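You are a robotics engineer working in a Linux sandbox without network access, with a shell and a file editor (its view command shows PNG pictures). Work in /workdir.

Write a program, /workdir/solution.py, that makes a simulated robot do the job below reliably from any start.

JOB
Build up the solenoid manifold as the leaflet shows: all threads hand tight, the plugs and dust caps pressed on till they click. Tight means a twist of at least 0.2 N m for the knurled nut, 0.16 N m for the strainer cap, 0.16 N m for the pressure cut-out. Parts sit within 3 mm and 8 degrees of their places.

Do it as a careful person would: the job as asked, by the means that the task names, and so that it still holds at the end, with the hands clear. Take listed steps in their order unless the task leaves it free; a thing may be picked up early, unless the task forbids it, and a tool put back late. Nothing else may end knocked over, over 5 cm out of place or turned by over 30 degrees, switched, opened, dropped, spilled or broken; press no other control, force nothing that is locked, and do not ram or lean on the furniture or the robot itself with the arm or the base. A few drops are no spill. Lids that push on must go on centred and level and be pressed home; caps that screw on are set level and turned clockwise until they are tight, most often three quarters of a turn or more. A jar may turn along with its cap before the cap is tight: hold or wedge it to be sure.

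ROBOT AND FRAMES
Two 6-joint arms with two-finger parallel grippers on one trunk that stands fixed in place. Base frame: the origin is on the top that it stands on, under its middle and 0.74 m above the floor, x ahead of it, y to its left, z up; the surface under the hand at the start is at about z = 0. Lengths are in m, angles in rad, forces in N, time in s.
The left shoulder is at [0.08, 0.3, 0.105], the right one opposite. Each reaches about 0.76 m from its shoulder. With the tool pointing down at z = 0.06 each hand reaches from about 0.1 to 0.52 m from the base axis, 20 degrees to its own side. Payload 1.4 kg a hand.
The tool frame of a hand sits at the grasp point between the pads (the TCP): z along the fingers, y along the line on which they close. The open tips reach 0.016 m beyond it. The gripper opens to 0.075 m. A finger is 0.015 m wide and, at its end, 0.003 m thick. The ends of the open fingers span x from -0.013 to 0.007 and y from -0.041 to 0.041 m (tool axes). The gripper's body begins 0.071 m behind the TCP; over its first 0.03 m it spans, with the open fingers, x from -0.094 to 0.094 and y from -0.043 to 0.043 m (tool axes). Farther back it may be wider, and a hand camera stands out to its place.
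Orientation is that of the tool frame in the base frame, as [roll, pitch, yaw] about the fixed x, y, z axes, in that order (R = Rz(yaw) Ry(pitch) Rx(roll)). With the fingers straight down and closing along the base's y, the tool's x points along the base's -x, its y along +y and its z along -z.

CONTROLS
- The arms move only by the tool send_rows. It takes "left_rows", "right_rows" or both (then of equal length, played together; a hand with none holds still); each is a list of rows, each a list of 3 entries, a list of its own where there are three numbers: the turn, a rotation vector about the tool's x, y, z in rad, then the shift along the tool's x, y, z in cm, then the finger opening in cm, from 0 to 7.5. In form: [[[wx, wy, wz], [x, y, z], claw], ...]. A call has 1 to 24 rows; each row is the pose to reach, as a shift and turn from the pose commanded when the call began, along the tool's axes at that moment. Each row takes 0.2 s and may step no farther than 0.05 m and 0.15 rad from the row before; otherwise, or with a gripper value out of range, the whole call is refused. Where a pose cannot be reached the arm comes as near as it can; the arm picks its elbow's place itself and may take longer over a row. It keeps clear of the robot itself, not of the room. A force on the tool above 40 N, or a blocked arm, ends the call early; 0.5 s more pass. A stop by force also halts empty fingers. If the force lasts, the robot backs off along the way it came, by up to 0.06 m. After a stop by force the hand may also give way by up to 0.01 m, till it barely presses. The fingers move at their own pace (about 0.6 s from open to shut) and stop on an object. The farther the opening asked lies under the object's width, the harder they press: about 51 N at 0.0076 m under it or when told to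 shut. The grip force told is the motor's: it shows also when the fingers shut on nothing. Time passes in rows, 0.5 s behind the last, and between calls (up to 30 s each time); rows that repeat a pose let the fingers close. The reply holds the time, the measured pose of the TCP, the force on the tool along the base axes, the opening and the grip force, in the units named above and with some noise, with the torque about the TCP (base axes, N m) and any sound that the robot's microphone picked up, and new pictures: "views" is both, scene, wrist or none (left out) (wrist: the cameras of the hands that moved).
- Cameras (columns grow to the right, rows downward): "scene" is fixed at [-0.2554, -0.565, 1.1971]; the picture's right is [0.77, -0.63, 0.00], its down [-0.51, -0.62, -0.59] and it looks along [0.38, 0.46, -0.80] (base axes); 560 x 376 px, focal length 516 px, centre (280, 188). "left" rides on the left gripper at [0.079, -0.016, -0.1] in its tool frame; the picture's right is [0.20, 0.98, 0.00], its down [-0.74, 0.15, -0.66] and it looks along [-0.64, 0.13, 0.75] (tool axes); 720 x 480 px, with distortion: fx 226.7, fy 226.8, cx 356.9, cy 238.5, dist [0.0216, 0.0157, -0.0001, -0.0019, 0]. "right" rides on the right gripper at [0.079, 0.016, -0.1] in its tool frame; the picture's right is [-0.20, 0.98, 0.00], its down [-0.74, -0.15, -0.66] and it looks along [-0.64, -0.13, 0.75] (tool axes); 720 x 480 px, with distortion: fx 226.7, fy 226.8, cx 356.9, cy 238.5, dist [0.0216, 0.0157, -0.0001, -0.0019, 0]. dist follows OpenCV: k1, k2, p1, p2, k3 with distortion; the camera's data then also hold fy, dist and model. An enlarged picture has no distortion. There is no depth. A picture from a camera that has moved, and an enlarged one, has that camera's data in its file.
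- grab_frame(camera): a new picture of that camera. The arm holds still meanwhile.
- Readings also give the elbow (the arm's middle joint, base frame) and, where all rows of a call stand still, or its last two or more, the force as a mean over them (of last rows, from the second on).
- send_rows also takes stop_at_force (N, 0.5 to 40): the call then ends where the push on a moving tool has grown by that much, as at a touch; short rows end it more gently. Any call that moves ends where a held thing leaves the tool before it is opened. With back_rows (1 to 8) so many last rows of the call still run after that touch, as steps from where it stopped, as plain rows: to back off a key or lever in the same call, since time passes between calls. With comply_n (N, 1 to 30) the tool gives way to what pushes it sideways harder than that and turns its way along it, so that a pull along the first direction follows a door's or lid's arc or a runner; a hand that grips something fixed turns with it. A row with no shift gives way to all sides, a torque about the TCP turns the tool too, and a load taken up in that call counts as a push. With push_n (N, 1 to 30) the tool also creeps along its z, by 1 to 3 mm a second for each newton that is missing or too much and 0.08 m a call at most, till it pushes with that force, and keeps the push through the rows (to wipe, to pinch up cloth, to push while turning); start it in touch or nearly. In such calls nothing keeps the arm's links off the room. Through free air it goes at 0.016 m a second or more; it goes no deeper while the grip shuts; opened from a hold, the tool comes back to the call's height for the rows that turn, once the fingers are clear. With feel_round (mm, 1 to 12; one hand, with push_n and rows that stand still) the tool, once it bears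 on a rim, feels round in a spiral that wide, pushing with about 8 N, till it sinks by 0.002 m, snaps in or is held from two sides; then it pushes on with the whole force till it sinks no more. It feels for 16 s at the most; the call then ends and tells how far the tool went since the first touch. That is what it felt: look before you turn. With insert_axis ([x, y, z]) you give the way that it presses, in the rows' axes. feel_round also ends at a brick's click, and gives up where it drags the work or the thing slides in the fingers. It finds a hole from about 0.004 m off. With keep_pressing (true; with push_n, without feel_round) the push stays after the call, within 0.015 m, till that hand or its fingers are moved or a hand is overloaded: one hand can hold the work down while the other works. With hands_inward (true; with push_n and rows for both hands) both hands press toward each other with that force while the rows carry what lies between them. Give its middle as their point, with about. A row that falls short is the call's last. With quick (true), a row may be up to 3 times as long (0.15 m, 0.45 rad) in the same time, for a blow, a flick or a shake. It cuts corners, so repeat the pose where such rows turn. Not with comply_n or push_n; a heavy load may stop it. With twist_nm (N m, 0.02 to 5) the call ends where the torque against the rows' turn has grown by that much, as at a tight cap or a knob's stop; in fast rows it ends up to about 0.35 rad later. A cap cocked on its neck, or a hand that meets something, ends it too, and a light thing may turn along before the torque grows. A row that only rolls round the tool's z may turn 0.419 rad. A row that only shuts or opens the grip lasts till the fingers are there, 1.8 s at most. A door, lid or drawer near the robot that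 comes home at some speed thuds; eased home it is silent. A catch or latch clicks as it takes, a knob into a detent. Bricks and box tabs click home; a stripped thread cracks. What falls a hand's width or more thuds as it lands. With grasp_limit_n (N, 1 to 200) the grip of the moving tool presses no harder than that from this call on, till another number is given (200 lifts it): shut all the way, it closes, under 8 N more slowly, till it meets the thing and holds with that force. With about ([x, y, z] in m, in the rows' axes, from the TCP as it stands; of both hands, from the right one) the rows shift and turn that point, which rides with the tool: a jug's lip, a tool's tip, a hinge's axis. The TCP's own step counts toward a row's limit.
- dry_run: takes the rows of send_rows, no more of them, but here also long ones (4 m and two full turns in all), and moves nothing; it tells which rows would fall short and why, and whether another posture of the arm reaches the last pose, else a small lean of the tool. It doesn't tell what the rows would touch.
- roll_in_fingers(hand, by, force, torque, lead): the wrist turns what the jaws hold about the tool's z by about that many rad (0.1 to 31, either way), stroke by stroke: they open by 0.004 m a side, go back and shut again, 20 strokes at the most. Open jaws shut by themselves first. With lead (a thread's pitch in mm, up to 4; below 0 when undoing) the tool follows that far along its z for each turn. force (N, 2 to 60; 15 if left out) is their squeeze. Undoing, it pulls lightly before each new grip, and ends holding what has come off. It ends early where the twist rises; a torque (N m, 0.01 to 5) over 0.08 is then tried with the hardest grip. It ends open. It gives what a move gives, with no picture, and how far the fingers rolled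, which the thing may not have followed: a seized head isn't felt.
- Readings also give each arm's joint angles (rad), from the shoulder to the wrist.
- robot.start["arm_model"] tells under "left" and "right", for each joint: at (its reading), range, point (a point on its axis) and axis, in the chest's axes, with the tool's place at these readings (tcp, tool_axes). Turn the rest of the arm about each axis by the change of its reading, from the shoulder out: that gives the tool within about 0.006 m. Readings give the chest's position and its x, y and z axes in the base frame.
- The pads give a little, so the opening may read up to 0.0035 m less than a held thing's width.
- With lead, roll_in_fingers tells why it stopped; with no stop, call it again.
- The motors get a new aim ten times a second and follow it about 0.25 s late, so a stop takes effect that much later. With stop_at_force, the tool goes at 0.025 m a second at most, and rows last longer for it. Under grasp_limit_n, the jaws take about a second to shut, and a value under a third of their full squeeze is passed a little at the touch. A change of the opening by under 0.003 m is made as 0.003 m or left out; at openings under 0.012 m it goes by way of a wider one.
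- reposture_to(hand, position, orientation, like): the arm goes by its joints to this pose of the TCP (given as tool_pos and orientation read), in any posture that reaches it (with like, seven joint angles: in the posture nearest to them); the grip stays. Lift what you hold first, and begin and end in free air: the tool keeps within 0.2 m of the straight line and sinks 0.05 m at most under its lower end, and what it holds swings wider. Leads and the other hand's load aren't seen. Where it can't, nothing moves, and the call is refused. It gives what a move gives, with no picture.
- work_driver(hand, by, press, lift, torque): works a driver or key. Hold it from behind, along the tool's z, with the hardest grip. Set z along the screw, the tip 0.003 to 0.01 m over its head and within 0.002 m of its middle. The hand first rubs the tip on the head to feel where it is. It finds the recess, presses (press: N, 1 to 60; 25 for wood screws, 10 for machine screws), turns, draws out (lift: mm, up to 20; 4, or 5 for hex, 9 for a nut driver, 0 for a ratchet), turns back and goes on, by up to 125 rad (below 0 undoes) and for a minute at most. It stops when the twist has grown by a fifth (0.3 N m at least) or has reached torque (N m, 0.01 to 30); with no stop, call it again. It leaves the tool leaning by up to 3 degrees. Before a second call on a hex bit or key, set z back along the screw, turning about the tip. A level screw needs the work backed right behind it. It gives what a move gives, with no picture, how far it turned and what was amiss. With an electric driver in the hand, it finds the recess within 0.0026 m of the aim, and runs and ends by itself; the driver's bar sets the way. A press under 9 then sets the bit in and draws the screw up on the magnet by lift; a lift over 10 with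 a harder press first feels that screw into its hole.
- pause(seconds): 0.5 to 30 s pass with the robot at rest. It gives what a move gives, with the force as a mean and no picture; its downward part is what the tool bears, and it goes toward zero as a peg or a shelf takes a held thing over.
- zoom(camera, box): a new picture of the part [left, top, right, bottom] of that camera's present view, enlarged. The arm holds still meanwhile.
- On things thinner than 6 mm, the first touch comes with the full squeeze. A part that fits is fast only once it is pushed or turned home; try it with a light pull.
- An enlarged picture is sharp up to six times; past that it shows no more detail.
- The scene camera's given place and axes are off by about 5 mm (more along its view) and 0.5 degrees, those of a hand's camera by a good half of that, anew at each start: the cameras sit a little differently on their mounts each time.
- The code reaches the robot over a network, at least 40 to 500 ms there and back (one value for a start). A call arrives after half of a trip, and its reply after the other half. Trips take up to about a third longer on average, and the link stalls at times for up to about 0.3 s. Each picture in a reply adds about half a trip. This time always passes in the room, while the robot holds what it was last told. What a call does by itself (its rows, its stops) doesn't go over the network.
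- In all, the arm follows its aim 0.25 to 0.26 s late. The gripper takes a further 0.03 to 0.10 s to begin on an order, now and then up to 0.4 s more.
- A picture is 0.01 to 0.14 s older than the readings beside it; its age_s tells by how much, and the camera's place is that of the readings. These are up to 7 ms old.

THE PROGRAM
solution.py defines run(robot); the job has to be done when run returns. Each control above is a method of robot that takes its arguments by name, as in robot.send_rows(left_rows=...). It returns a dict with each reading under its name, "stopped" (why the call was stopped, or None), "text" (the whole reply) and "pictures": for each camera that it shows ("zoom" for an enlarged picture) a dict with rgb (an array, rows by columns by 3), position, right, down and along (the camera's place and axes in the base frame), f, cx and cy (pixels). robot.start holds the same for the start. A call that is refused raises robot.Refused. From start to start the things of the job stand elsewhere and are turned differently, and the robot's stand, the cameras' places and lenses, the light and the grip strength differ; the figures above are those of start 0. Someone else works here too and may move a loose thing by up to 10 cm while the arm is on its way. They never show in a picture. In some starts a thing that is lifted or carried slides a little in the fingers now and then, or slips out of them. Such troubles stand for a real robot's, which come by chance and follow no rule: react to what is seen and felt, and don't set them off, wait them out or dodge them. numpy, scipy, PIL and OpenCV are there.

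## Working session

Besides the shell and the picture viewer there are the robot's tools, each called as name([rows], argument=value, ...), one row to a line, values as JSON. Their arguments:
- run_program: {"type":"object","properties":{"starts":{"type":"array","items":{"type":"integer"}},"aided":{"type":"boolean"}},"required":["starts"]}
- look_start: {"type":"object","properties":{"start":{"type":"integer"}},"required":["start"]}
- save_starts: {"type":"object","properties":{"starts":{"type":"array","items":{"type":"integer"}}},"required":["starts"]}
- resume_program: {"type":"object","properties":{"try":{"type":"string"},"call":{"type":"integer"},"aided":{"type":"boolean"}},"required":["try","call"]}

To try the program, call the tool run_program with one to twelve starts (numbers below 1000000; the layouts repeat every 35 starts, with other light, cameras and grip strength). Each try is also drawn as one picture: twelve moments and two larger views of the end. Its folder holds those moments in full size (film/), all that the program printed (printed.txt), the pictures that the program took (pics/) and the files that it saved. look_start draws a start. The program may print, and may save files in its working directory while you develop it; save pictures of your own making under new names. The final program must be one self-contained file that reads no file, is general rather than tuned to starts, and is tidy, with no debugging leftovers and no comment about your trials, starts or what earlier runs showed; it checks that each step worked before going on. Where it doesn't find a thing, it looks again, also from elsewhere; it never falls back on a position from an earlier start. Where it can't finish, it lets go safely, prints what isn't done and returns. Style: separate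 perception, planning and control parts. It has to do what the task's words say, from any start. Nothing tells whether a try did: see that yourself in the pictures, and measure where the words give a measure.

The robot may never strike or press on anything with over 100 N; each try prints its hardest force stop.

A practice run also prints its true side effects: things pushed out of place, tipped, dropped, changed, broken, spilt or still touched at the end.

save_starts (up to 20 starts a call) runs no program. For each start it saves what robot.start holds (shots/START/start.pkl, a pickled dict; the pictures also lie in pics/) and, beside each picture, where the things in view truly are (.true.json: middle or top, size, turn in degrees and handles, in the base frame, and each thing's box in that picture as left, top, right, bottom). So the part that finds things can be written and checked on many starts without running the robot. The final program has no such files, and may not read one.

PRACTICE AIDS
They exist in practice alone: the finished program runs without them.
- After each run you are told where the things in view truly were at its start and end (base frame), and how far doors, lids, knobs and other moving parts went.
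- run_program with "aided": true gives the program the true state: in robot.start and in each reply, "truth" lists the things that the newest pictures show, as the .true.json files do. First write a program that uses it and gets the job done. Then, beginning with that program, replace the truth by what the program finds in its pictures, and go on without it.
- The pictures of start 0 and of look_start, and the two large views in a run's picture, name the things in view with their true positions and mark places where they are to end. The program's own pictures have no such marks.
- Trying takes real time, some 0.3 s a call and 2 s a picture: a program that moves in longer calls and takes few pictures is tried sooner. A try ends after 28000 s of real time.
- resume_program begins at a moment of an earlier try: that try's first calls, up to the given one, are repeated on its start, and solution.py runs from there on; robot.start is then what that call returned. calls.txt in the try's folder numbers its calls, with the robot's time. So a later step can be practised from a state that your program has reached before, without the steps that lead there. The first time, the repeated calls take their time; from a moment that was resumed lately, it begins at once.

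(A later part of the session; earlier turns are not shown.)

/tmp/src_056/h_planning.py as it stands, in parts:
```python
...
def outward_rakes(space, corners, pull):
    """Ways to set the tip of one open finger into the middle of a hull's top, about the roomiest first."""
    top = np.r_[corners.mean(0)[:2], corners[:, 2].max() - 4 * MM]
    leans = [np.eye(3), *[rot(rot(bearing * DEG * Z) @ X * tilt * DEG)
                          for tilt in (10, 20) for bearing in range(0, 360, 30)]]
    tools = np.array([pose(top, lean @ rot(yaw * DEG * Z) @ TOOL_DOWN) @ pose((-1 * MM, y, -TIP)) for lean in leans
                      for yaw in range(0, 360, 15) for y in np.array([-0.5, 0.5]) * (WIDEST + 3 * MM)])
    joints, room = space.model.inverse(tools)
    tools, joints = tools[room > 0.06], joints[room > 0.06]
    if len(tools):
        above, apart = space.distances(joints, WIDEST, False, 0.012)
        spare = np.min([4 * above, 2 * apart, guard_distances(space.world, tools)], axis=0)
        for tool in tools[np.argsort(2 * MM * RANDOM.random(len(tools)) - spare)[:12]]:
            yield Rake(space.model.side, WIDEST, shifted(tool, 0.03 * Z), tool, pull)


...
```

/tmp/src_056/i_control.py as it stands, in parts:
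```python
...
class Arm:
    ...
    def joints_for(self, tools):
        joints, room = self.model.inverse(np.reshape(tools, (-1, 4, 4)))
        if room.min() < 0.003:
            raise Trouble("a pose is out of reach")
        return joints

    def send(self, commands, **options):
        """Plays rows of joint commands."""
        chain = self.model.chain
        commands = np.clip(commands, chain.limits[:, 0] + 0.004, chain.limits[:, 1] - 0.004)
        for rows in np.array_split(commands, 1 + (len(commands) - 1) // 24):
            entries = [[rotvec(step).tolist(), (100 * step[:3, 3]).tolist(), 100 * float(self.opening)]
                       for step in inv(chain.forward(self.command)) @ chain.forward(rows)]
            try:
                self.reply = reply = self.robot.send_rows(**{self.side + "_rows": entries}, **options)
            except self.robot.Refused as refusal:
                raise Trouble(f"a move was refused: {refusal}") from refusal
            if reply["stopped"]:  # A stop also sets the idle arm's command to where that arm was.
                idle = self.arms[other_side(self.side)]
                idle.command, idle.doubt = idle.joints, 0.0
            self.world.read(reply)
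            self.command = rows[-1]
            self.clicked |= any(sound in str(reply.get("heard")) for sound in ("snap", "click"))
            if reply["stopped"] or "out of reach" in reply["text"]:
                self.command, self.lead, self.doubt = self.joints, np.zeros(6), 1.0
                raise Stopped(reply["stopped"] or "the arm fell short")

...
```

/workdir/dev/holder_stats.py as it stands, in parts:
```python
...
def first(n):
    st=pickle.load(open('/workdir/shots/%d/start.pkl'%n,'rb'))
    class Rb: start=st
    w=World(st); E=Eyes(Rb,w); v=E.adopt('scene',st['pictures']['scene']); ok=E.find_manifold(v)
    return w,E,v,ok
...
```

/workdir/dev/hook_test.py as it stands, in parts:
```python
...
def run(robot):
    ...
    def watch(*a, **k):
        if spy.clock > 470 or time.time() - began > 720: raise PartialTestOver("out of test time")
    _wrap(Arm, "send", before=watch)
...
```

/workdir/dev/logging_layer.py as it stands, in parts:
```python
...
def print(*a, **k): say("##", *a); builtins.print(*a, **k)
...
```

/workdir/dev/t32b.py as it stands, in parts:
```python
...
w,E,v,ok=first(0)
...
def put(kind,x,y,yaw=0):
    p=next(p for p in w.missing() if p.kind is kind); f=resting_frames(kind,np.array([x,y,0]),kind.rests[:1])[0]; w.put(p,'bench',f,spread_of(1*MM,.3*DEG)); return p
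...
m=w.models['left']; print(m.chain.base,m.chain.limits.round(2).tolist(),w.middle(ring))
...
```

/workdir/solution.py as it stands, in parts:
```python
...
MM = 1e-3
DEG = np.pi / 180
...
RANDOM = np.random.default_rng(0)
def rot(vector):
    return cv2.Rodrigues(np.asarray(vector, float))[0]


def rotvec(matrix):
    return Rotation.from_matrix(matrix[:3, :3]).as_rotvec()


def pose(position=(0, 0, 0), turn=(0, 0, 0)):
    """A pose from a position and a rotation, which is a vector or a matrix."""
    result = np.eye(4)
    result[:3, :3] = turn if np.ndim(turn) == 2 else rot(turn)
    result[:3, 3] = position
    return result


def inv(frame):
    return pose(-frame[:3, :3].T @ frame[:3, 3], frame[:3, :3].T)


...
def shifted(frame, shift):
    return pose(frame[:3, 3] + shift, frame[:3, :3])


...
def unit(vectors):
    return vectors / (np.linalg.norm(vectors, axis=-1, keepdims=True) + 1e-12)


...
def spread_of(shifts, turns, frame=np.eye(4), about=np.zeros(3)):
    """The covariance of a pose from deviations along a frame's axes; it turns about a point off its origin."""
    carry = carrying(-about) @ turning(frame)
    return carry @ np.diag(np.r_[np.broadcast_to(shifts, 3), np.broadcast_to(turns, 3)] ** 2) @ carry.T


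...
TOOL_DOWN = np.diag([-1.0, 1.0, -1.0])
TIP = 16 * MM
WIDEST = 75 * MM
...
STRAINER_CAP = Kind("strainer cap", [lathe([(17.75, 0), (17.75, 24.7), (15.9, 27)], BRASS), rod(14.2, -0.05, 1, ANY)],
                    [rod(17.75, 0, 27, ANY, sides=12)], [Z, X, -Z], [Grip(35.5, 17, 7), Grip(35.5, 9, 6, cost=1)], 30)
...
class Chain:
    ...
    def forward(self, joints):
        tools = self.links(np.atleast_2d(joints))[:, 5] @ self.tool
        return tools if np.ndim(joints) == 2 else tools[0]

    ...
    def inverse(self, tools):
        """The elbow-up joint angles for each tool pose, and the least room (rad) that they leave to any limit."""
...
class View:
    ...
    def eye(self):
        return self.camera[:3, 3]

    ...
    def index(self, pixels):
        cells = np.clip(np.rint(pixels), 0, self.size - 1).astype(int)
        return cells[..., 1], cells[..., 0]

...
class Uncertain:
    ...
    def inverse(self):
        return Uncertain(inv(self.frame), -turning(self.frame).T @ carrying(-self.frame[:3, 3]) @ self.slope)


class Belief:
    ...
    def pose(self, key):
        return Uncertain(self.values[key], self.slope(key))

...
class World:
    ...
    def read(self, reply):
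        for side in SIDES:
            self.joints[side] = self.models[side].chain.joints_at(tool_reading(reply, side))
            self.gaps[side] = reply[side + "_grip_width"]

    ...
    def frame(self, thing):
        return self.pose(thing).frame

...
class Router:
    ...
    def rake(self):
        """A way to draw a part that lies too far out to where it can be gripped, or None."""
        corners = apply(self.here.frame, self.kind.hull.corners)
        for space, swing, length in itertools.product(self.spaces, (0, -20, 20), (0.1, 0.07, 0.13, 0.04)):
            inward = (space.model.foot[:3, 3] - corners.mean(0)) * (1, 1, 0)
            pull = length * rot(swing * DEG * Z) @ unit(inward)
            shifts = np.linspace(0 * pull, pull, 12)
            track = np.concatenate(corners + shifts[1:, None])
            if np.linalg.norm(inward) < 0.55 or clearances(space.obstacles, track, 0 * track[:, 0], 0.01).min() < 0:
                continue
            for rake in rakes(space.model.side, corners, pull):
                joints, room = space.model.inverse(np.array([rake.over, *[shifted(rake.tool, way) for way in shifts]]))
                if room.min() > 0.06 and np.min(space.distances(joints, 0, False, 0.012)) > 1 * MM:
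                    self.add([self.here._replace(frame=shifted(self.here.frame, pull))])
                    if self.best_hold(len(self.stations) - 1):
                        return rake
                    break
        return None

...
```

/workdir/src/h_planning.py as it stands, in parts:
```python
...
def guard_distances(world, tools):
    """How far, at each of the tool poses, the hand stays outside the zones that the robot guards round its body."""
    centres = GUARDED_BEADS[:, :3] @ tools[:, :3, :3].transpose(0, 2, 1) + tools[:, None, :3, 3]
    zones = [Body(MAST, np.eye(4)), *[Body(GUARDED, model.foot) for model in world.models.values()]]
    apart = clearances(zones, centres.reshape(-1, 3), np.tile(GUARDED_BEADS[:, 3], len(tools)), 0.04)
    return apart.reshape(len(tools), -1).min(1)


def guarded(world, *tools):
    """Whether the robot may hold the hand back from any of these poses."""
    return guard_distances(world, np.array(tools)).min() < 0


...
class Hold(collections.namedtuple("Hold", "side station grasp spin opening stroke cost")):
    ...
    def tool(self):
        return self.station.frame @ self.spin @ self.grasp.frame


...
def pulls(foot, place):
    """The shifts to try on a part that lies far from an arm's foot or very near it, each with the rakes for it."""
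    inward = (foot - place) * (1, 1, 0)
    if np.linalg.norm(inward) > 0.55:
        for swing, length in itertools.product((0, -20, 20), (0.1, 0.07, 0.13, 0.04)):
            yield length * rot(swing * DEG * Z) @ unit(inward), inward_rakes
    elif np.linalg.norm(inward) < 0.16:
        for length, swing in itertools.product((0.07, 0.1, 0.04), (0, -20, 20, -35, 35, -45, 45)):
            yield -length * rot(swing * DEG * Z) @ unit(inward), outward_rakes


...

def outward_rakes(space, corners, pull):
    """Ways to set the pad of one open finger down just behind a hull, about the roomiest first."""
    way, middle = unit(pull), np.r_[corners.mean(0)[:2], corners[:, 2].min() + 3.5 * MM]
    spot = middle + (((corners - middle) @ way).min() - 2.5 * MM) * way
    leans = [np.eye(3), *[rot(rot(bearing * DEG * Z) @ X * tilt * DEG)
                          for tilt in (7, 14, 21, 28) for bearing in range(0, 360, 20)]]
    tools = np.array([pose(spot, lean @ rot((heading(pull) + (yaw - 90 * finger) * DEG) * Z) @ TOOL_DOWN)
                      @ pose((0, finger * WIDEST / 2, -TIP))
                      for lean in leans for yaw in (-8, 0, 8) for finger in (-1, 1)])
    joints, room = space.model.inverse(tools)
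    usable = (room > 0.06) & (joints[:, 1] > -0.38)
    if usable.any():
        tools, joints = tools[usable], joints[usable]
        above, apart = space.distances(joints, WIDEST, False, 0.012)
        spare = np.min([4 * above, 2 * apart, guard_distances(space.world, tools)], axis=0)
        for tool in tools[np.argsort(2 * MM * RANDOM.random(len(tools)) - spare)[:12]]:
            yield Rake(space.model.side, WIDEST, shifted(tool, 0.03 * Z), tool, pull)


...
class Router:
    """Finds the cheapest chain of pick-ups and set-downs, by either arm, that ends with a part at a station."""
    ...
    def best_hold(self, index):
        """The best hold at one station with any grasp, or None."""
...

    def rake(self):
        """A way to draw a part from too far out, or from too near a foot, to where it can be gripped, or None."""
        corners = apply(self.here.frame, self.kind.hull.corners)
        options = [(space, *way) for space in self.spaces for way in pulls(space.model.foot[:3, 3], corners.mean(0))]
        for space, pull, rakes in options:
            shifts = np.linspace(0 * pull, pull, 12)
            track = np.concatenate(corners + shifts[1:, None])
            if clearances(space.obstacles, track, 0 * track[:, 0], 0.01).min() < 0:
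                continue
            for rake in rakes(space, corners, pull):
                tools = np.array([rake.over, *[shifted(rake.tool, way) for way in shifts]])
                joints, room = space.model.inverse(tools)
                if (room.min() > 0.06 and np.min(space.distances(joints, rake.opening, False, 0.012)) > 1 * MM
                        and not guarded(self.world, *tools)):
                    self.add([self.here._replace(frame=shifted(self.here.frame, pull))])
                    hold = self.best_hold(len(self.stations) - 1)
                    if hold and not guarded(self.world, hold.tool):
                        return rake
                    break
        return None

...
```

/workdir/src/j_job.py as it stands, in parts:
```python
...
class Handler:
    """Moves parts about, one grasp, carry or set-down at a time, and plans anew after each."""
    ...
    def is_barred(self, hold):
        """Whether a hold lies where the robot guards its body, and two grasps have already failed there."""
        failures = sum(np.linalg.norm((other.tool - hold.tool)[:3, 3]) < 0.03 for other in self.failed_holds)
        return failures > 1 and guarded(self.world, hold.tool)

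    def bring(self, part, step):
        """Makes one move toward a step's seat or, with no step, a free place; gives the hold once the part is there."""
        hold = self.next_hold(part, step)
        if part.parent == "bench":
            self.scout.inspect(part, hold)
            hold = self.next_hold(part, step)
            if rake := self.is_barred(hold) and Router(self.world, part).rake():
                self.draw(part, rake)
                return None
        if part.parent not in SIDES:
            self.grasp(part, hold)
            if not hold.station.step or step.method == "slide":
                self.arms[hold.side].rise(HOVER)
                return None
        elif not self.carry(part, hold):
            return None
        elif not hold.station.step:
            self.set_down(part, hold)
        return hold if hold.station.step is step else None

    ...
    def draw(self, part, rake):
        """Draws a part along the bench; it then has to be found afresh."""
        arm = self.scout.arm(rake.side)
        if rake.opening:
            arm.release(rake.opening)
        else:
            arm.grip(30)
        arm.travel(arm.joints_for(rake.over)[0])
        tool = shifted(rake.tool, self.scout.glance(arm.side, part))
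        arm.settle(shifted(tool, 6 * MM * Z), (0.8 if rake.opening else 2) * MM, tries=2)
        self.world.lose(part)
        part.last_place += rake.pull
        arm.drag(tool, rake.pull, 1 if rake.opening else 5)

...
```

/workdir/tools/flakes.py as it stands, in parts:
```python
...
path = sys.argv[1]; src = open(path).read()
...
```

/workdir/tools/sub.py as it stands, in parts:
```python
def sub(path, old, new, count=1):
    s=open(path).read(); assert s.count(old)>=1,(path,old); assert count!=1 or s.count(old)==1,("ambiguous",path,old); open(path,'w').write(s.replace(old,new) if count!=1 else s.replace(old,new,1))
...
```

```bash
cd /workdir && cat > /tmp/edit4.py <<'E'
import sys; sys.path.insert(0,'tools')
from sub import sub
P='src/h_planning.py'; J='src/j_job.py'; C='src/i_control.py'
sub(P,'''        for length, swing in itertools.product((0.07, 0.1, 0.04), (0, -20, 20, -35, 35, -45, 45)):
            yield -length * rot(swing * DEG * Z) @ unit(inward), outward_rakes
''','''        for share, length, swing in itertools.product((0.7, 0.4, 0), (0.07, 0.05), (0, -20, 20, -35, 35)):
            yield -length * rot(swing * DEG * Z) @ unit(inward), functools.partial(outward_rakes, share)
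''')
s=open(P).read(); a=s.index('def outward_rakes'); b=s.index('    joints, room = space.model.inverse(tools)\n    usable')
s=s[:a]+'''def outward_rakes(share, space, corners, pull):
    """Ways to set one open finger on a hull's top, by a share of the way to its rear edge; about the roomiest first."""
    way, top = unit(pull), np.r_[corners.mean(0)[:2], corners[:, 2].max() - 3 * MM]
    spot = top + share * ((corners - top) @ way).min() * way
    leans = [np.eye(3), *[rot(rot(bearing * DEG * Z) @ X * tilt * DEG)
                          for tilt in (10, 20) for bearing in range(0, 360, 30)]]
    tools = np.array([pose(spot, lean @ rot(yaw * DEG * Z) @ TOOL_DOWN) @ pose((-1 * MM, y, -TIP)) for lean in leans
                      for yaw in range(0, 360, 15) for y in np.array([-0.5, 0.5]) * (WIDEST + 3 * MM)])
'''+s[b:]
open(P,'w').write(s)
sub(P,"np.argsort(2 * MM * RANDOM.random(len(tools)) - spare)[:12]","np.argsort(4 * MM * RANDOM.random(len(tools)) - spare)[:16]")
sub(P,"    def rake(self):","    def rake(self, allowed=lambda rake: True):")
sub(P,'''                tools = np.array([rake.over, *[shifted(rake.tool, way) for way in shifts]])
                joints, room = space.model.inverse(tools)
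''','''                joints, room = space.model.inverse(np.array([rake.over, *[shifted(rake.tool, way) for way in shifts]]))
''')
sub(P,"and not guarded(self.world, *tools)):","and allowed(rake)):")
sub(P,'''def guarded(world, *tools):
    """Whether the robot may hold the hand back from any of these poses."""
    return guard_distances(world, np.array(tools)).min() < 0
''','''def guarded(world, tool):
    """Whether the robot may hold the hand back from a pose."""
    return guard_distances(world, tool[None])[0] < 10 * MM
''')
sub(J,"Router(self.world, part).rake():\n                self.draw","Router(self.world, part).rake(self.is_allowed):\n                self.draw")
sub(J,'''    def bring(self, part, step):''','''    def is_allowed(self, rake):
        """Whether the robot would let a hand go through a rake, and a little farther back."""
        tools = [rake.over, shifted(rake.tool, -3 * MM * (unit(rake.pull) + Z)), shifted(rake.tool, rake.pull)]
        return self.arms[rake.side].would_reach(tools)

    def bring(self, part, step):''')
sub(J,"1 if rake.opening else 5","3 if rake.opening else 5")
sub(C,'''    def send(self, commands, **options):
''','''    def entries(self, commands):
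        """Rows of joint commands as the robot takes them."""
        chain = self.model.chain
        return {self.side + "_rows": [[rotvec(step).tolist(), (100 * step[:3, 3]).tolist(), 100 * float(self.opening)]
                                      for step in inv(chain.forward(self.command)) @ chain.forward(commands)]}

    def would_reach(self, tools):
        """Asks the robot, without moving, whether it would take the hand through true poses."""
        try:
            return "fall short" not in self.robot.dry_run(**self.entries(self.joints_for(tools)))["text"]
        except self.robot.Refused:
            return False

    def send(self, commands, **options):
''')
sub(C,'''            entries = [[rotvec(step).tolist(), (100 * step[:3, 3]).tolist(), 100 * float(self.opening)]
                       for step in inv(chain.forward(self.command)) @ chain.forward(rows)]
''','')
sub(C,'''send_rows(**{self.side + "_rows": entries}, **options)''','''send_rows(**self.entries(rows), **options)''')
E
python3 /tmp/edit4.py && ./build.sh && awk 'length>120' src/*.py; python3 tools/flakes.py solution.py | grep -v "unused local" | grep -v NUT; cp solution.py /tmp/final_candidate_5.py; cp /tmp/final_candidate_2.py solution.py
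python3 - <<'E'
s=open('/workdir/dev/t32.py').read().split('failed=[]')[0]+'''
L=[]; t=time.time(); r=Router(w,ring).rake(lambda r: L.append(r)); print(len(L),time.time()-t,collections.Counter(tuple((r.pull/MM).round().tolist()) for r in L)); print(Router(w,ring).rake().pull)
'''
open('/workdir/dev/t32b.py','w').write(s)
E
timeout 30 python3 dev/t32b.py && sed -i 's/began > 720/began > 690/' dev/hook_test.py && ./build.sh dev/logging_layer.py dev/hook_test.py
```

```text
2878 solution.py
[0.0601 0.3001] [[-2.58, 3.02], [-1.54, 2.06], [0.03, 3.05], [-1.54, 1.54], [0.03, 3.11], [-2.06, 2.06]] [0.114  0.378  0.0038]
63 4.378886461257935 Counter({(-0.0, 50.0, 0.0): 14, (-0.0, 70.0, 0.0): 13, (13.0, 48.0, 0.0): 10, (18.0, 68.0, 0.0): 7, (28.0, 41.0, 0.0): 7, (40.0, 58.0, 0.0): 5, (41.0, 29.0, 0.0): 4, (47.0, 17.0, 0.0): 3})
[0.0398 0.0576 0.    ]
2999 solution.py
```

run_program(starts=[32,67,102,172,133], aided=true)

```text
start 32: the program crashed; ended at 309 s after 234 calls; force stops 0; side effects: none; picture: runs/058_start32/film.png
truly, at the start (base frame, m): seal ring middle [0.154, 0.612, 0.004], turned -129.0 degrees; valve coil middle [0.206, 0.479, 0.02], turned 28.0 degrees; valve coil middle [0.235, 0.39, 0.02], turned 93.0 degrees; seal ring middle [0.426, 0.526, 0.004], turned -165.0 degrees; valve coil middle [0.51, 0.421, 0.02], turned -110.0 degrees; mesh strainer middle [0.475, 0.133, 0.024], turned 91.0 degrees; knurled nut middle [0.176, 0.217, 0.008], turned -7.0 degrees; coil plug middle [0.416, -0.293, 0.013], turned -141.0 degrees; knurled nut middle [0.446, -0.02, 0.008], turned 42.0 degrees; coil plug middle [0.135, -0.163, 0.013], turned 138.0 degrees; knurled nut middle [0.503, -0.168, 0.008], turned 86.0 degrees; coil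 plug middle [0.189, -0.121, 0.013], turned -66.0 degrees; strainer cap middle [0.281, 0.308, 0.014], turned 54.0 degrees; pressure cut-out middle [0.272, 0.155, 0.013], turned 171.0 degrees; dust cap middle [0.439, 0.081, 0.008], turned 93.0 degrees; dust cap middle [0.36, -0.106, 0.008], turned -162.0 degrees
truly, at the end (base frame, m): valve coil middle [0.206, 0.479, 0.02], turned 28.0 degrees; seal ring middle [0.12, 0.407, 0.012], turned 2.0 degrees; valve coil middle [0.235, 0.39, 0.02], turned 93.0 degrees; seal ring middle [0.426, 0.526, 0.004], turned -165.0 degrees; valve coil middle [0.51, 0.421, 0.02], turned -110.0 degrees; mesh strainer middle [0.475, 0.133, 0.024], turned 91.0 degrees; knurled nut middle [0.176, 0.217, 0.008], turned -7.0 degrees; coil plug middle [0.416, -0.293, 0.013], turned -141.0 degrees; knurled nut middle [0.446, -0.02, 0.008], turned 42.0 degrees; coil plug middle [0.135, -0.163, 0.013], turned 138.0 degrees; coil plug middle [0.189, -0.121, 0.013], turned -66.0 degrees; strainer cap middle [0.281, 0.308, 0.014], turned 54.0 degrees; pressure cut-out middle [0.272, 0.155, 0.013], turned 171.0 degrees; dust cap middle [0.439, 0.081, 0.008], turned 93.0 degrees; dust cap middle [0.36, -0.106, 0.008], turned -162.0 degrees; plug holder middle [0.269, -0.16, 0.011], turned -96.0 degrees
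prepared 134s missing []
rake seal ring [115. 381.   4.] [17. 68.  0.] call 145 175s
rake seal ring [116. 381.   4.] [-1. 70.  0.] call 169 199s
rake seal ring [116. 381.   4.] [-0. 70.  0.] call 196 221s
test time over at 309s
Traceback (most recent call last):
  File "solution.py", line 2999, in run
    raise PartialTestOver("this build only tests one step")
<run_path>.PartialTestOver: this build only tests one step

start 67: the program crashed; ended at 285 s after 300 calls; force stops 0; side effects: none; picture: runs/058_start67/film.png
truly, at the start (base frame, m): seal ring middle [0.154, 0.612, 0.004], turned -129.0 degrees; valve coil middle [0.206, 0.479, 0.02], turned 28.0 degrees; valve coil middle [0.235, 0.39, 0.02], turned 93.0 degrees; seal ring middle [0.426, 0.526, 0.004], turned -165.0 degrees; valve coil middle [0.51, 0.421, 0.02], turned -110.0 degrees; mesh strainer middle [0.475, 0.133, 0.024], turned 91.0 degrees; knurled nut middle [0.176, 0.217, 0.008], turned -7.0 degrees; coil plug middle [0.416, -0.293, 0.013], turned -141.0 degrees; knurled nut middle [0.446, -0.02, 0.008], turned 42.0 degrees; coil plug middle [0.135, -0.163, 0.013], turned 138.0 degrees; knurled nut middle [0.503, -0.168, 0.008], turned 86.0 degrees; coil plug middle [0.189, -0.121, 0.013], turned -66.0 degrees; strainer cap middle [0.281, 0.308, 0.014], turned 54.0 degrees; pressure cut-out middle [0.272, 0.155, 0.013], turned 171.0 degrees; dust cap middle [0.439, 0.081, 0.008], turned 93.0 degrees; dust cap middle [0.36, -0.106, 0.008], turned -162.0 degrees
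truly, at the end (base frame, m): valve coil middle [0.206, 0.479, 0.02], turned 28.0 degrees; seal ring middle [0.114, 0.378, 0.004], turned 14.0 degrees; valve coil middle [0.235, 0.39, 0.02], turned 93.0 degrees; seal ring middle [0.426, 0.526, 0.004], turned -165.0 degrees; valve coil middle [0.51, 0.421, 0.02], turned -110.0 degrees; mesh strainer middle [0.475, 0.133, 0.024], turned 91.0 degrees; knurled nut middle [0.176, 0.217, 0.008], turned -7.0 degrees; coil plug middle [0.416, -0.293, 0.013], turned -141.0 degrees; knurled nut middle [0.446, -0.02, 0.008], turned 42.0 degrees; coil plug middle [0.135, -0.163, 0.013], turned 138.0 degrees; strainer cap middle [0.281, 0.308, 0.014], turned 54.0 degrees; pressure cut-out middle [0.272, 0.155, 0.013], turned 171.0 degrees; dust cap middle [0.439, 0.081, 0.008], turned 93.0 degrees; plug holder middle [0.269, -0.16, 0.011], turned -96.0 degrees
prepared 168s missing []
test time over at 272s
Traceback (most recent call last):
  File "solution.py", line 2999, in run
    raise PartialTestOver("this build only tests one step")
<run_path>.PartialTestOver: this build only tests one step

start 102: the program crashed; ended at 290 s after 397 calls; force stops 0; side effects: none; picture: runs/058_start102/film.png
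truly, at the start (base frame, m): seal ring middle [0.154, 0.612, 0.004], turned -129.0 degrees; valve coil middle [0.206, 0.479, 0.02], turned 28.0 degrees; valve coil middle [0.235, 0.39, 0.02], turned 93.0 degrees; seal ring middle [0.426, 0.526, 0.004], turned -165.0 degrees; valve coil middle [0.51, 0.421, 0.02], turned -110.0 degrees; mesh strainer middle [0.475, 0.133, 0.024], turned 91.0 degrees; knurled nut middle [0.176, 0.217, 0.008], turned -7.0 degrees; coil plug middle [0.416, -0.293, 0.013], turned -141.0 degrees; knurled nut middle [0.446, -0.02, 0.008], turned 42.0 degrees; coil plug middle [0.135, -0.163, 0.013], turned 138.0 degrees; knurled nut middle [0.503, -0.168, 0.008], turned 86.0 degrees; coil plug middle [0.189, -0.121, 0.013], turned -66.0 degrees; strainer cap middle [0.281, 0.308, 0.014], turned 54.0 degrees; pressure cut-out middle [0.272, 0.155, 0.013], turned 171.0 degrees; dust cap middle [0.439, 0.081, 0.008], turned 93.0 degrees; dust cap middle [0.36, -0.106, 0.008], turned -162.0 degrees
truly, at the end (base frame, m): valve coil middle [0.206, 0.479, 0.02], turned 28.0 degrees; seal ring middle [0.114, 0.378, 0.004], turned 14.0 degrees; valve coil middle [0.235, 0.39, 0.02], turned 93.0 degrees; seal ring middle [0.426, 0.526, 0.004], turned -165.0 degrees; valve coil middle [0.51, 0.421, 0.02], turned -110.0 degrees; mesh strainer middle [0.475, 0.133, 0.024], turned 91.0 degrees; knurled nut middle [0.176, 0.217, 0.008], turned -7.0 degrees; knurled nut middle [0.446, -0.02, 0.008], turned 42.0 degrees; coil plug middle [0.135, -0.163, 0.013], turned 138.0 degrees; knurled nut middle [0.503, -0.168, 0.008], turned 86.0 degrees; coil plug middle [0.189, -0.121, 0.013], turned -66.0 degrees; strainer cap middle [0.281, 0.308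, 0.014], turned 54.0 degrees; pressure cut-out middle [0.272, 0.155, 0.013], turned 171.0 degrees; dust cap middle [0.439, 0.081, 0.008], turned 93.0 degrees; plug holder middle [0.269, -0.16, 0.011], turned -96.0 degrees
prepared 119s missing []
test time over at 290s
Traceback (most recent call last):
  File "solution.py", line 2999, in run
    raise PartialTestOver("this build only tests one step")
<run_path>.PartialTestOver: this build only tests one step

start 172: the program crashed; ended at 290 s after 183 calls; force stops 0; side effects: none; picture: runs/058_start172/film.png
truly, at the start (base frame, m): seal ring middle [0.154, 0.612, 0.004], turned -129.0 degrees; valve coil middle [0.235, 0.39, 0.02], turned 93.0 degrees; seal ring middle [0.426, 0.526, 0.004], turned -165.0 degrees; valve coil middle [0.51, 0.421, 0.02], turned -110.0 degrees; mesh strainer middle [0.475, 0.133, 0.024], turned 91.0 degrees; knurled nut middle [0.176, 0.217, 0.008], turned -7.0 degrees; coil plug middle [0.416, -0.293, 0.013], turned -141.0 degrees; knurled nut middle [0.446, -0.02, 0.008], turned 42.0 degrees; coil plug middle [0.135, -0.163, 0.013], turned 138.0 degrees; knurled nut middle [0.503, -0.168, 0.008], turned 86.0 degrees; coil plug middle [0.189, -0.121, 0.013], turned -66.0 degrees; strainer cap middle [0.281, 0.308, 0.014], turned 54.0 degrees; pressure cut-out middle [0.272, 0.155, 0.013], turned 171.0 degrees; dust cap middle [0.439, 0.081, 0.008], turned 93.0 degrees; dust cap middle [0.36, -0.106, 0.008], turned -162.0 degrees; plug holder middle [0.269, -0.16, 0.011], turned -96.0 degrees
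truly, at the end (base frame, m): seal ring middle [0.154, 0.612, 0.004], turned -129.0 degrees; seal ring middle [0.334, 0.228, 0.052], turned -79.0 degrees; valve coil middle [0.235, 0.39, 0.02], turned 93.0 degrees; seal ring middle [0.426, 0.526, 0.004], turned -165.0 degrees; valve coil middle [0.51, 0.421, 0.02], turned -110.0 degrees; mesh strainer middle [0.475, 0.133, 0.024], turned 91.0 degrees; knurled nut middle [0.176, 0.217, 0.008], turned -7.0 degrees; coil plug middle [0.416, -0.293, 0.013], turned -141.0 degrees; knurled nut middle [0.446, -0.02, 0.008], turned 42.0 degrees; coil plug middle [0.135, -0.163, 0.013], turned 138.0 degrees; coil plug middle [0.189, -0.121, 0.013], turned -66.0 degrees; strainer cap middle [0.281, 0.308, 0.014], turned 54.0 degrees; pressure cut-out middle [0.272, 0.155, 0.013], turned 171.0 degrees; dust cap middle [0.439, 0.081, 0.008], turned 93.0 degrees; dust cap middle [0.36, -0.106, 0.008], turned -162.0 degrees; leaflet middle [0.602, 0.087, 0.133], turned -94.0 degrees
prepared 139s missing []
rake seal ring [113. 381.   4.] [38. 59.  0.] call 117 179s
rake seal ring [122. 397.  12.] [38. 59.  0.] call 135 213s
ring True 290s [('seal ring', [0.154, 0.612, 0.004]), ('seal ring', [0.334, 0.228, 0.052]), ('seal ring', [0.426, 0.526, 0.004])]
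Traceback (most recent call last):
  File "solution.py", line 2999, in run
    raise PartialTestOver("this build only tests one step")
<run_path>.PartialTestOver: this build only tests one step

start 133: the program crashed; ended at 172 s after 91 calls; force stops 0; side effects: none; picture: runs/058_start133/film.png
truly, at the start (base frame, m): seal ring middle [0.287, 0.303, 0.004], turned 123.0 degrees; valve coil middle [0.408, 0.332, 0.02], turned 67.0 degrees; seal ring middle [0.414, 0.609, 0.004], turned 167.0 degrees; valve coil middle [0.646, 0.443, 0.02], turned -174.0 degrees; seal ring middle [0.481, 0.395, 0.004], turned -119.0 degrees; valve coil middle [0.717, 0.595, 0.02], turned 156.0 degrees; mesh strainer middle [0.499, 0.615, 0.024], turned -23.0 degrees; knurled nut middle [0.233, 0.206, 0.008], turned 54.0 degrees; coil plug middle [0.151, 0.034, 0.015], turned 133.0 degrees; knurled nut middle [0.252, 0.137, 0.008], turned -15.0 degrees; coil plug middle [0.343, 0.197, 0.015], turned 137.0 degrees; knurled nut middle [-0.005, 0.097, 0.008], turned -148.0 degrees; coil plug middle [0.021, -0.084, 0.013], turned 93.0 degrees; strainer cap middle [0.739, 0.346, 0.014], turned 55.0 degrees; pressure cut-out middle [0.517, 0.156, 0.013], turned -161.0 degrees; dust cap middle [0.291, -0.054, 0.008], turned -33.0 degrees
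truly, at the end (base frame, m): seal ring middle [0.287, 0.303, 0.004], turned 123.0 degrees; valve coil middle [0.408, 0.332, 0.02], turned 67.0 degrees; seal ring middle [0.414, 0.609, 0.004], turned 167.0 degrees; valve coil middle [0.646, 0.443, 0.02], turned -174.0 degrees; seal ring middle [0.481, 0.395, 0.004], turned -119.0 degrees; valve coil middle [0.625, 0.555, 0.02], turned 153.0 degrees; mesh strainer middle [0.499, 0.615, 0.024], turned -23.0 degrees; knurled nut middle [0.233, 0.206, 0.008], turned 54.0 degrees; knurled nut middle [0.252, 0.137, 0.008], turned -15.0 degrees; coil plug middle [0.343, 0.197, 0.015], turned 137.0 degrees; knurled nut middle [-0.005, 0.097, 0.008], turned -148.0 degrees; coil plug middle [0.021, -0.084, 0.013], turned 93.0 degrees; strainer cap middle [0.673, 0.345, 0.014], turned 52.0 degrees; pressure cut-out middle [0.517, 0.156, 0.013], turned -161.0 degrees; flux tub middle [0.351, -0.612, 0.03], turned 39.0 degrees; spray can middle [0.427, -0.547, 0.1], turned 53.0 degrees
prepared 54s missing []
rake strainer cap [743. 344.  13.] [-70.  -5.   0.] call 66 54s
strainer cap [676. 346.  13.]
rake red coil [719. 593.  20.] [-91. -41.   0.] call 77 136s
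red coil [628. 552.  20.]
Traceback (most recent call last):
  File "solution.py", line 2999, in run
    raise PartialTestOver("this build only tests one step")
<run_path>.PartialTestOver: this build only tests one step
```

```bash
cd /workdir && cp /tmp/final_candidate_2.py solution.py; for s in 32 67 102 172; do echo "=== $s dry $(grep -c dry_run runs/058_start$s/log.txt)"; sed -n '/## rake/,$p' runs/058_start$s/log.txt | grep -E "TROUBLE|^== (grasp|fit|looks|clear|set)|^##" | cut -c1-120 | head -14; done
```

```text
=== 32 dry 85
## rake seal ring [115. 381.   4.] [17. 68.  0.] call 145 175s
!! TROUBLE the arm fell short < send < travel < draw < bring < do < run < <module> < _run_code < _run_module_as_main
## rake seal ring [116. 381.   4.] [-1. 70.  0.] call 169 199s
!! TROUBLE the arm fell short < send < follow < glide < settle < draw < bring < do < run < <module> < _run_code < _run_m
## rake seal ring [116. 381.   4.] [-0. 70.  0.] call 196 221s
== grasp seal ring [120.5 409.5  11.8] 286s
!! TROUBLE the arm fell short < send < follow < glide < settle < grasp < bring < do < run < <module> < _run_code < _run_
== grasp seal ring [119.7 409.3  11.8] 296s
## test time over at 309s
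=== 67 dry 172
=== 102 dry 300
=== 172 dry 10
## rake seal ring [113. 381.   4.] [38. 59.  0.] call 117 179s
## rake seal ring [122. 397.  12.] [38. 59.  0.] call 135 213s
== grasp seal ring [129.8 409.7   3.8] 249s
== fit_on seal ring [331.9 234.5 119.2] 266s
== looks_seated seal ring [333.7 231.5  51.9] 290s
#### done seal ring True cpu 52
## ring True 290s [('seal ring', [0.154, 0.612, 0.004]), ('seal ring', [0.334, 0.228, 0.052]), ('seal ring', [0.426, 0.5
```

```bash
cd /workdir && rm -rf /tmp/src_058 && cp -r src /tmp/src_058 && cp /tmp/src_056/*.py src/ && ./build.sh && cmp solution.py /tmp/final_candidate_3.py && python3 - <<'E'
import sys; sys.path.insert(0,'tools')
from sub import sub
P='src/h_planning.py'; J='src/j_job.py'
sub(P,'''    tools, joints = tools[room > 0.06], joints[room > 0.06]
    if len(tools):
''','''    usable = (room > 0.06) & (joints[:, 1] > -0.38)
    if usable.any():
        tools, joints = tools[usable], joints[usable]
''')
sub(J,'''"""Whether a hold lies where the robot guards its body, and two grasps have already failed there."""''','''"""Whether a hold lies in or by a zone that the robot guards, and two grasps have already failed there."""''')
sub(J,"return failures > 1 and guarded(self.world, hold.tool)","return failures > 1 and guard_distances(self.world, hold.tool[None])[0] < 10 * MM")
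s=open('/workdir/dev/t32.py').read().split('failed=[]')[0]+'''
f0=w.frame(ring); Hd=Handler.__new__(Handler); Hd.world=w
h=Router(w,ring).best_hold(0)
for n in (0,1,2): Hd.failed_holds=[h]*n; print('barred after',n,Hd.is_barred(h))
for d in ((0,0),(-4,5),(2,3),(0,3)):
    w.put(ring,'bench',shifted(f0,np.r_[d,0]*MM),spread_of(1*MM,.3*DEG))
    r=Router(w,ring).rake(); print(d,r and ((r.pull/MM).round(),m.inverse(r.tool[None])[0].round(2)))
cap=put(STRAINER_CAP,0.45,0.86); r=Router(w,cap).rake(); print('far',r and (r.opening,(r.pull/MM).round()))
'''
open('/workdir/dev/t32b.py','w').write(s)
E
./build.sh; timeout 40 python3 dev/t32b.py; awk 'length>120' solution.py; python3 tools/flakes.py solution.py | grep -v "unused local" | grep -v NUT; grep -n -E "open\(|pickle|truth|Spy|PartialTest" solution.py; diff /tmp/final_candidate_2.py solution.py
```

```text
2852 solution.py
2853 solution.py
[0.0601 0.3001] [[-2.58, 3.02], [-1.54, 2.06], [0.03, 3.05], [-1.54, 1.54], [0.03, 3.11], [-2.06, 2.06]] [0.114  0.378  0.0038]
barred after 0 False
barred after 1 False
barred after 2 True
(0, 0) (array([40., 58.,  0.]), array([[-0.82, -0.25,  2.5 ,  1.  ,  1.7 , -0.55]]))
(-4, 5) (array([36., 60.,  0.]), array([[-0.81, -0.35,  2.55,  0.98,  1.74, -0.55]]))
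(2, 3) (array([40., 58.,  0.]), array([[-0.82, -0.23,  2.49,  1.  ,  1.7 , -0.55]]))
(0, 3) (array([39., 58.,  0.]), array([[-0.78, -0.34,  2.54,  0.98,  1.74, -0.52]]))
far (0, array([-57., -82.,   0.]))
1595a1596,1600
> def guarded(world, *tools):
>     """Whether the robot may hold the hand back from any of these poses."""
>     return guard_distances(world, np.array(tools)).min() < 0
> 
> 
1631,1632c1636,1637
<         guarded = guard_distances(self.world, self.model.chain.forward(joints)) + self.margin - 15 * MM
<         return np.min([above - self.UNKNOWN_PARTS, apart, guarded], axis=0)
---
>         outside = guard_distances(self.world, self.model.chain.forward(joints)) + self.margin - 15 * MM
>         return np.min([above - self.UNKNOWN_PARTS, apart, outside], axis=0)
1736,1737c1741,1742
< # The poses of the shut fingers over and on a part's far edge, and the shift by which they draw it in.
< Rake = collections.namedtuple("Rake", "side over tool pull")
---
> # The hand's opening, its poses over and on a part, and the shift by which it draws the part along the bench.
> Rake = collections.namedtuple("Rake", "side opening over tool pull")
1740c1745
< def rakes(side, corners, pull):
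---
> def inward_rakes(space, corners, pull):
1747c1752,1769
<         yield Rake(side, shifted(tool, 0.03 * Z + 0.015 * unit(pull)), tool, pull)
---
>         yield Rake(space.model.side, 0, shifted(tool, 0.03 * Z + 0.015 * unit(pull)), tool, pull)
> 
> 
> def outward_rakes(space, corners, pull):
>     """Ways to set the tip of one open finger into the middle of a hull's top, about the roomiest first."""
>     top = np.r_[corners.mean(0)[:2], corners[:, 2].max() - 4 * MM]
>     leans = [np.eye(3), *[rot(rot(bearing * DEG * Z) @ X * tilt * DEG)
>                           for tilt in (10, 20) for bearing in range(0, 360, 30)]]
>     tools = np.array([pose(top, lean @ rot(yaw * DEG * Z) @ TOOL_DOWN) @ pose((-1 * MM, y, -TIP)) for lean in leans
>                       for yaw in range(0, 360, 15) for y in np.array([-0.5, 0.5]) * (WIDEST + 3 * MM)])
>     joints, room = space.model.inverse(tools)
>     usable = (room > 0.06) & (joints[:, 1] > -0.38)
>     if usable.any():
>         tools, joints = tools[usable], joints[usable]
>         above, apart = space.distances(joints, WIDEST, False, 0.012)
>         spare = np.min([4 * above, 2 * apart, guard_distances(space.world, tools)], axis=0)
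>         for tool in tools[np.argsort(2 * MM * RANDOM.random(len(tools)) - spare)[:12]]:
>             yield Rake(space.model.side, WIDEST, shifted(tool, 0.03 * Z), tool, pull)
1897c1919
<         """A way to draw a part that lies too far out to where it can be gripped, or None."""
---
>         """A way to draw a part from too far out, or from too near a foot, to where it can be gripped, or None."""
1901c1923,1924
<             pull = length * rot(swing * DEG * Z) @ unit(inward)
---
>             near, far = np.linalg.norm(inward) < 0.16, np.linalg.norm(inward) > 0.55
>             pull = (-length if near else length) * rot(swing * DEG * Z) @ unit(inward)
1904c1927
<             if np.linalg.norm(inward) < 0.55 or clearances(space.obstacles, track, 0 * track[:, 0], 0.01).min() < 0:
---
>             if not (near or far) or clearances(space.obstacles, track, 0 * track[:, 0], 0.01).min() < 0:
1906,1908c1929,1933
<             for rake in rakes(space.model.side, corners, pull):
<                 joints, room = space.model.inverse(np.array([rake.over, *[shifted(rake.tool, way) for way in shifts]]))
<                 if room.min() > 0.06 and np.min(space.distances(joints, 0, False, 0.012)) > 1 * MM:
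---
>             for rake in (outward_rakes if near else inward_rakes)(space, corners, pull):
>                 tools = np.array([rake.over, *[shifted(rake.tool, way) for way in shifts]])
>                 joints, room = space.model.inverse(tools)
>                 if (room.min() > 0.06 and np.min(space.distances(joints, rake.opening, False, 0.012)) > 1 * MM
>                         and not guarded(self.world, *tools)):
1910c1935,1936
<                     if self.best_hold(len(self.stations) - 1):
---
>                     hold = self.best_hold(len(self.stations) - 1)
>                     if hold and not guarded(self.world, hold.tool):
2555a2582,2586
>     def is_barred(self, hold):
>         """Whether a hold lies in or by a zone that the robot guards, and two grasps have already failed there."""
>         failures = sum(np.linalg.norm((other.tool - hold.tool)[:3, 3]) < 0.03 for other in self.failed_holds)
>         return failures > 1 and guard_distances(self.world, hold.tool[None])[0] < 10 * MM
> 
2561a2593,2595
>             if rake := self.is_barred(hold) and Router(self.world, part).rake():
>                 self.draw(part, rake)
>                 return None
2604,2605c2638,2639
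<     def rake_in(self, part, rake):
<         """Draws a part nearer with the shut fingers; it then has to be found afresh."""
---
>     def draw(self, part, rake):
>         """Draws a part along the bench; it then has to be found afresh."""
2607c2641,2644
<         arm.grip(30)
---
>         if rake.opening:
>             arm.release(rake.opening)
>         else:
>             arm.grip(30)
2610c2647
<         arm.settle(shifted(tool, 6 * MM * Z), 2 * MM, tries=2)
---
>         arm.settle(shifted(tool, 6 * MM * Z), (0.8 if rake.opening else 2) * MM, tries=2)
2697c2734
<         """For a part that cannot be brought to its seat: looks closer, then rakes it in or clears away a neighbour."""
---
>         """For a part that cannot be brought to its seat: looks closer, then rakes it or clears away a neighbour."""
2705c2742
<             self.rake_in(part, rake)
---
>             self.draw(part, rake)
```

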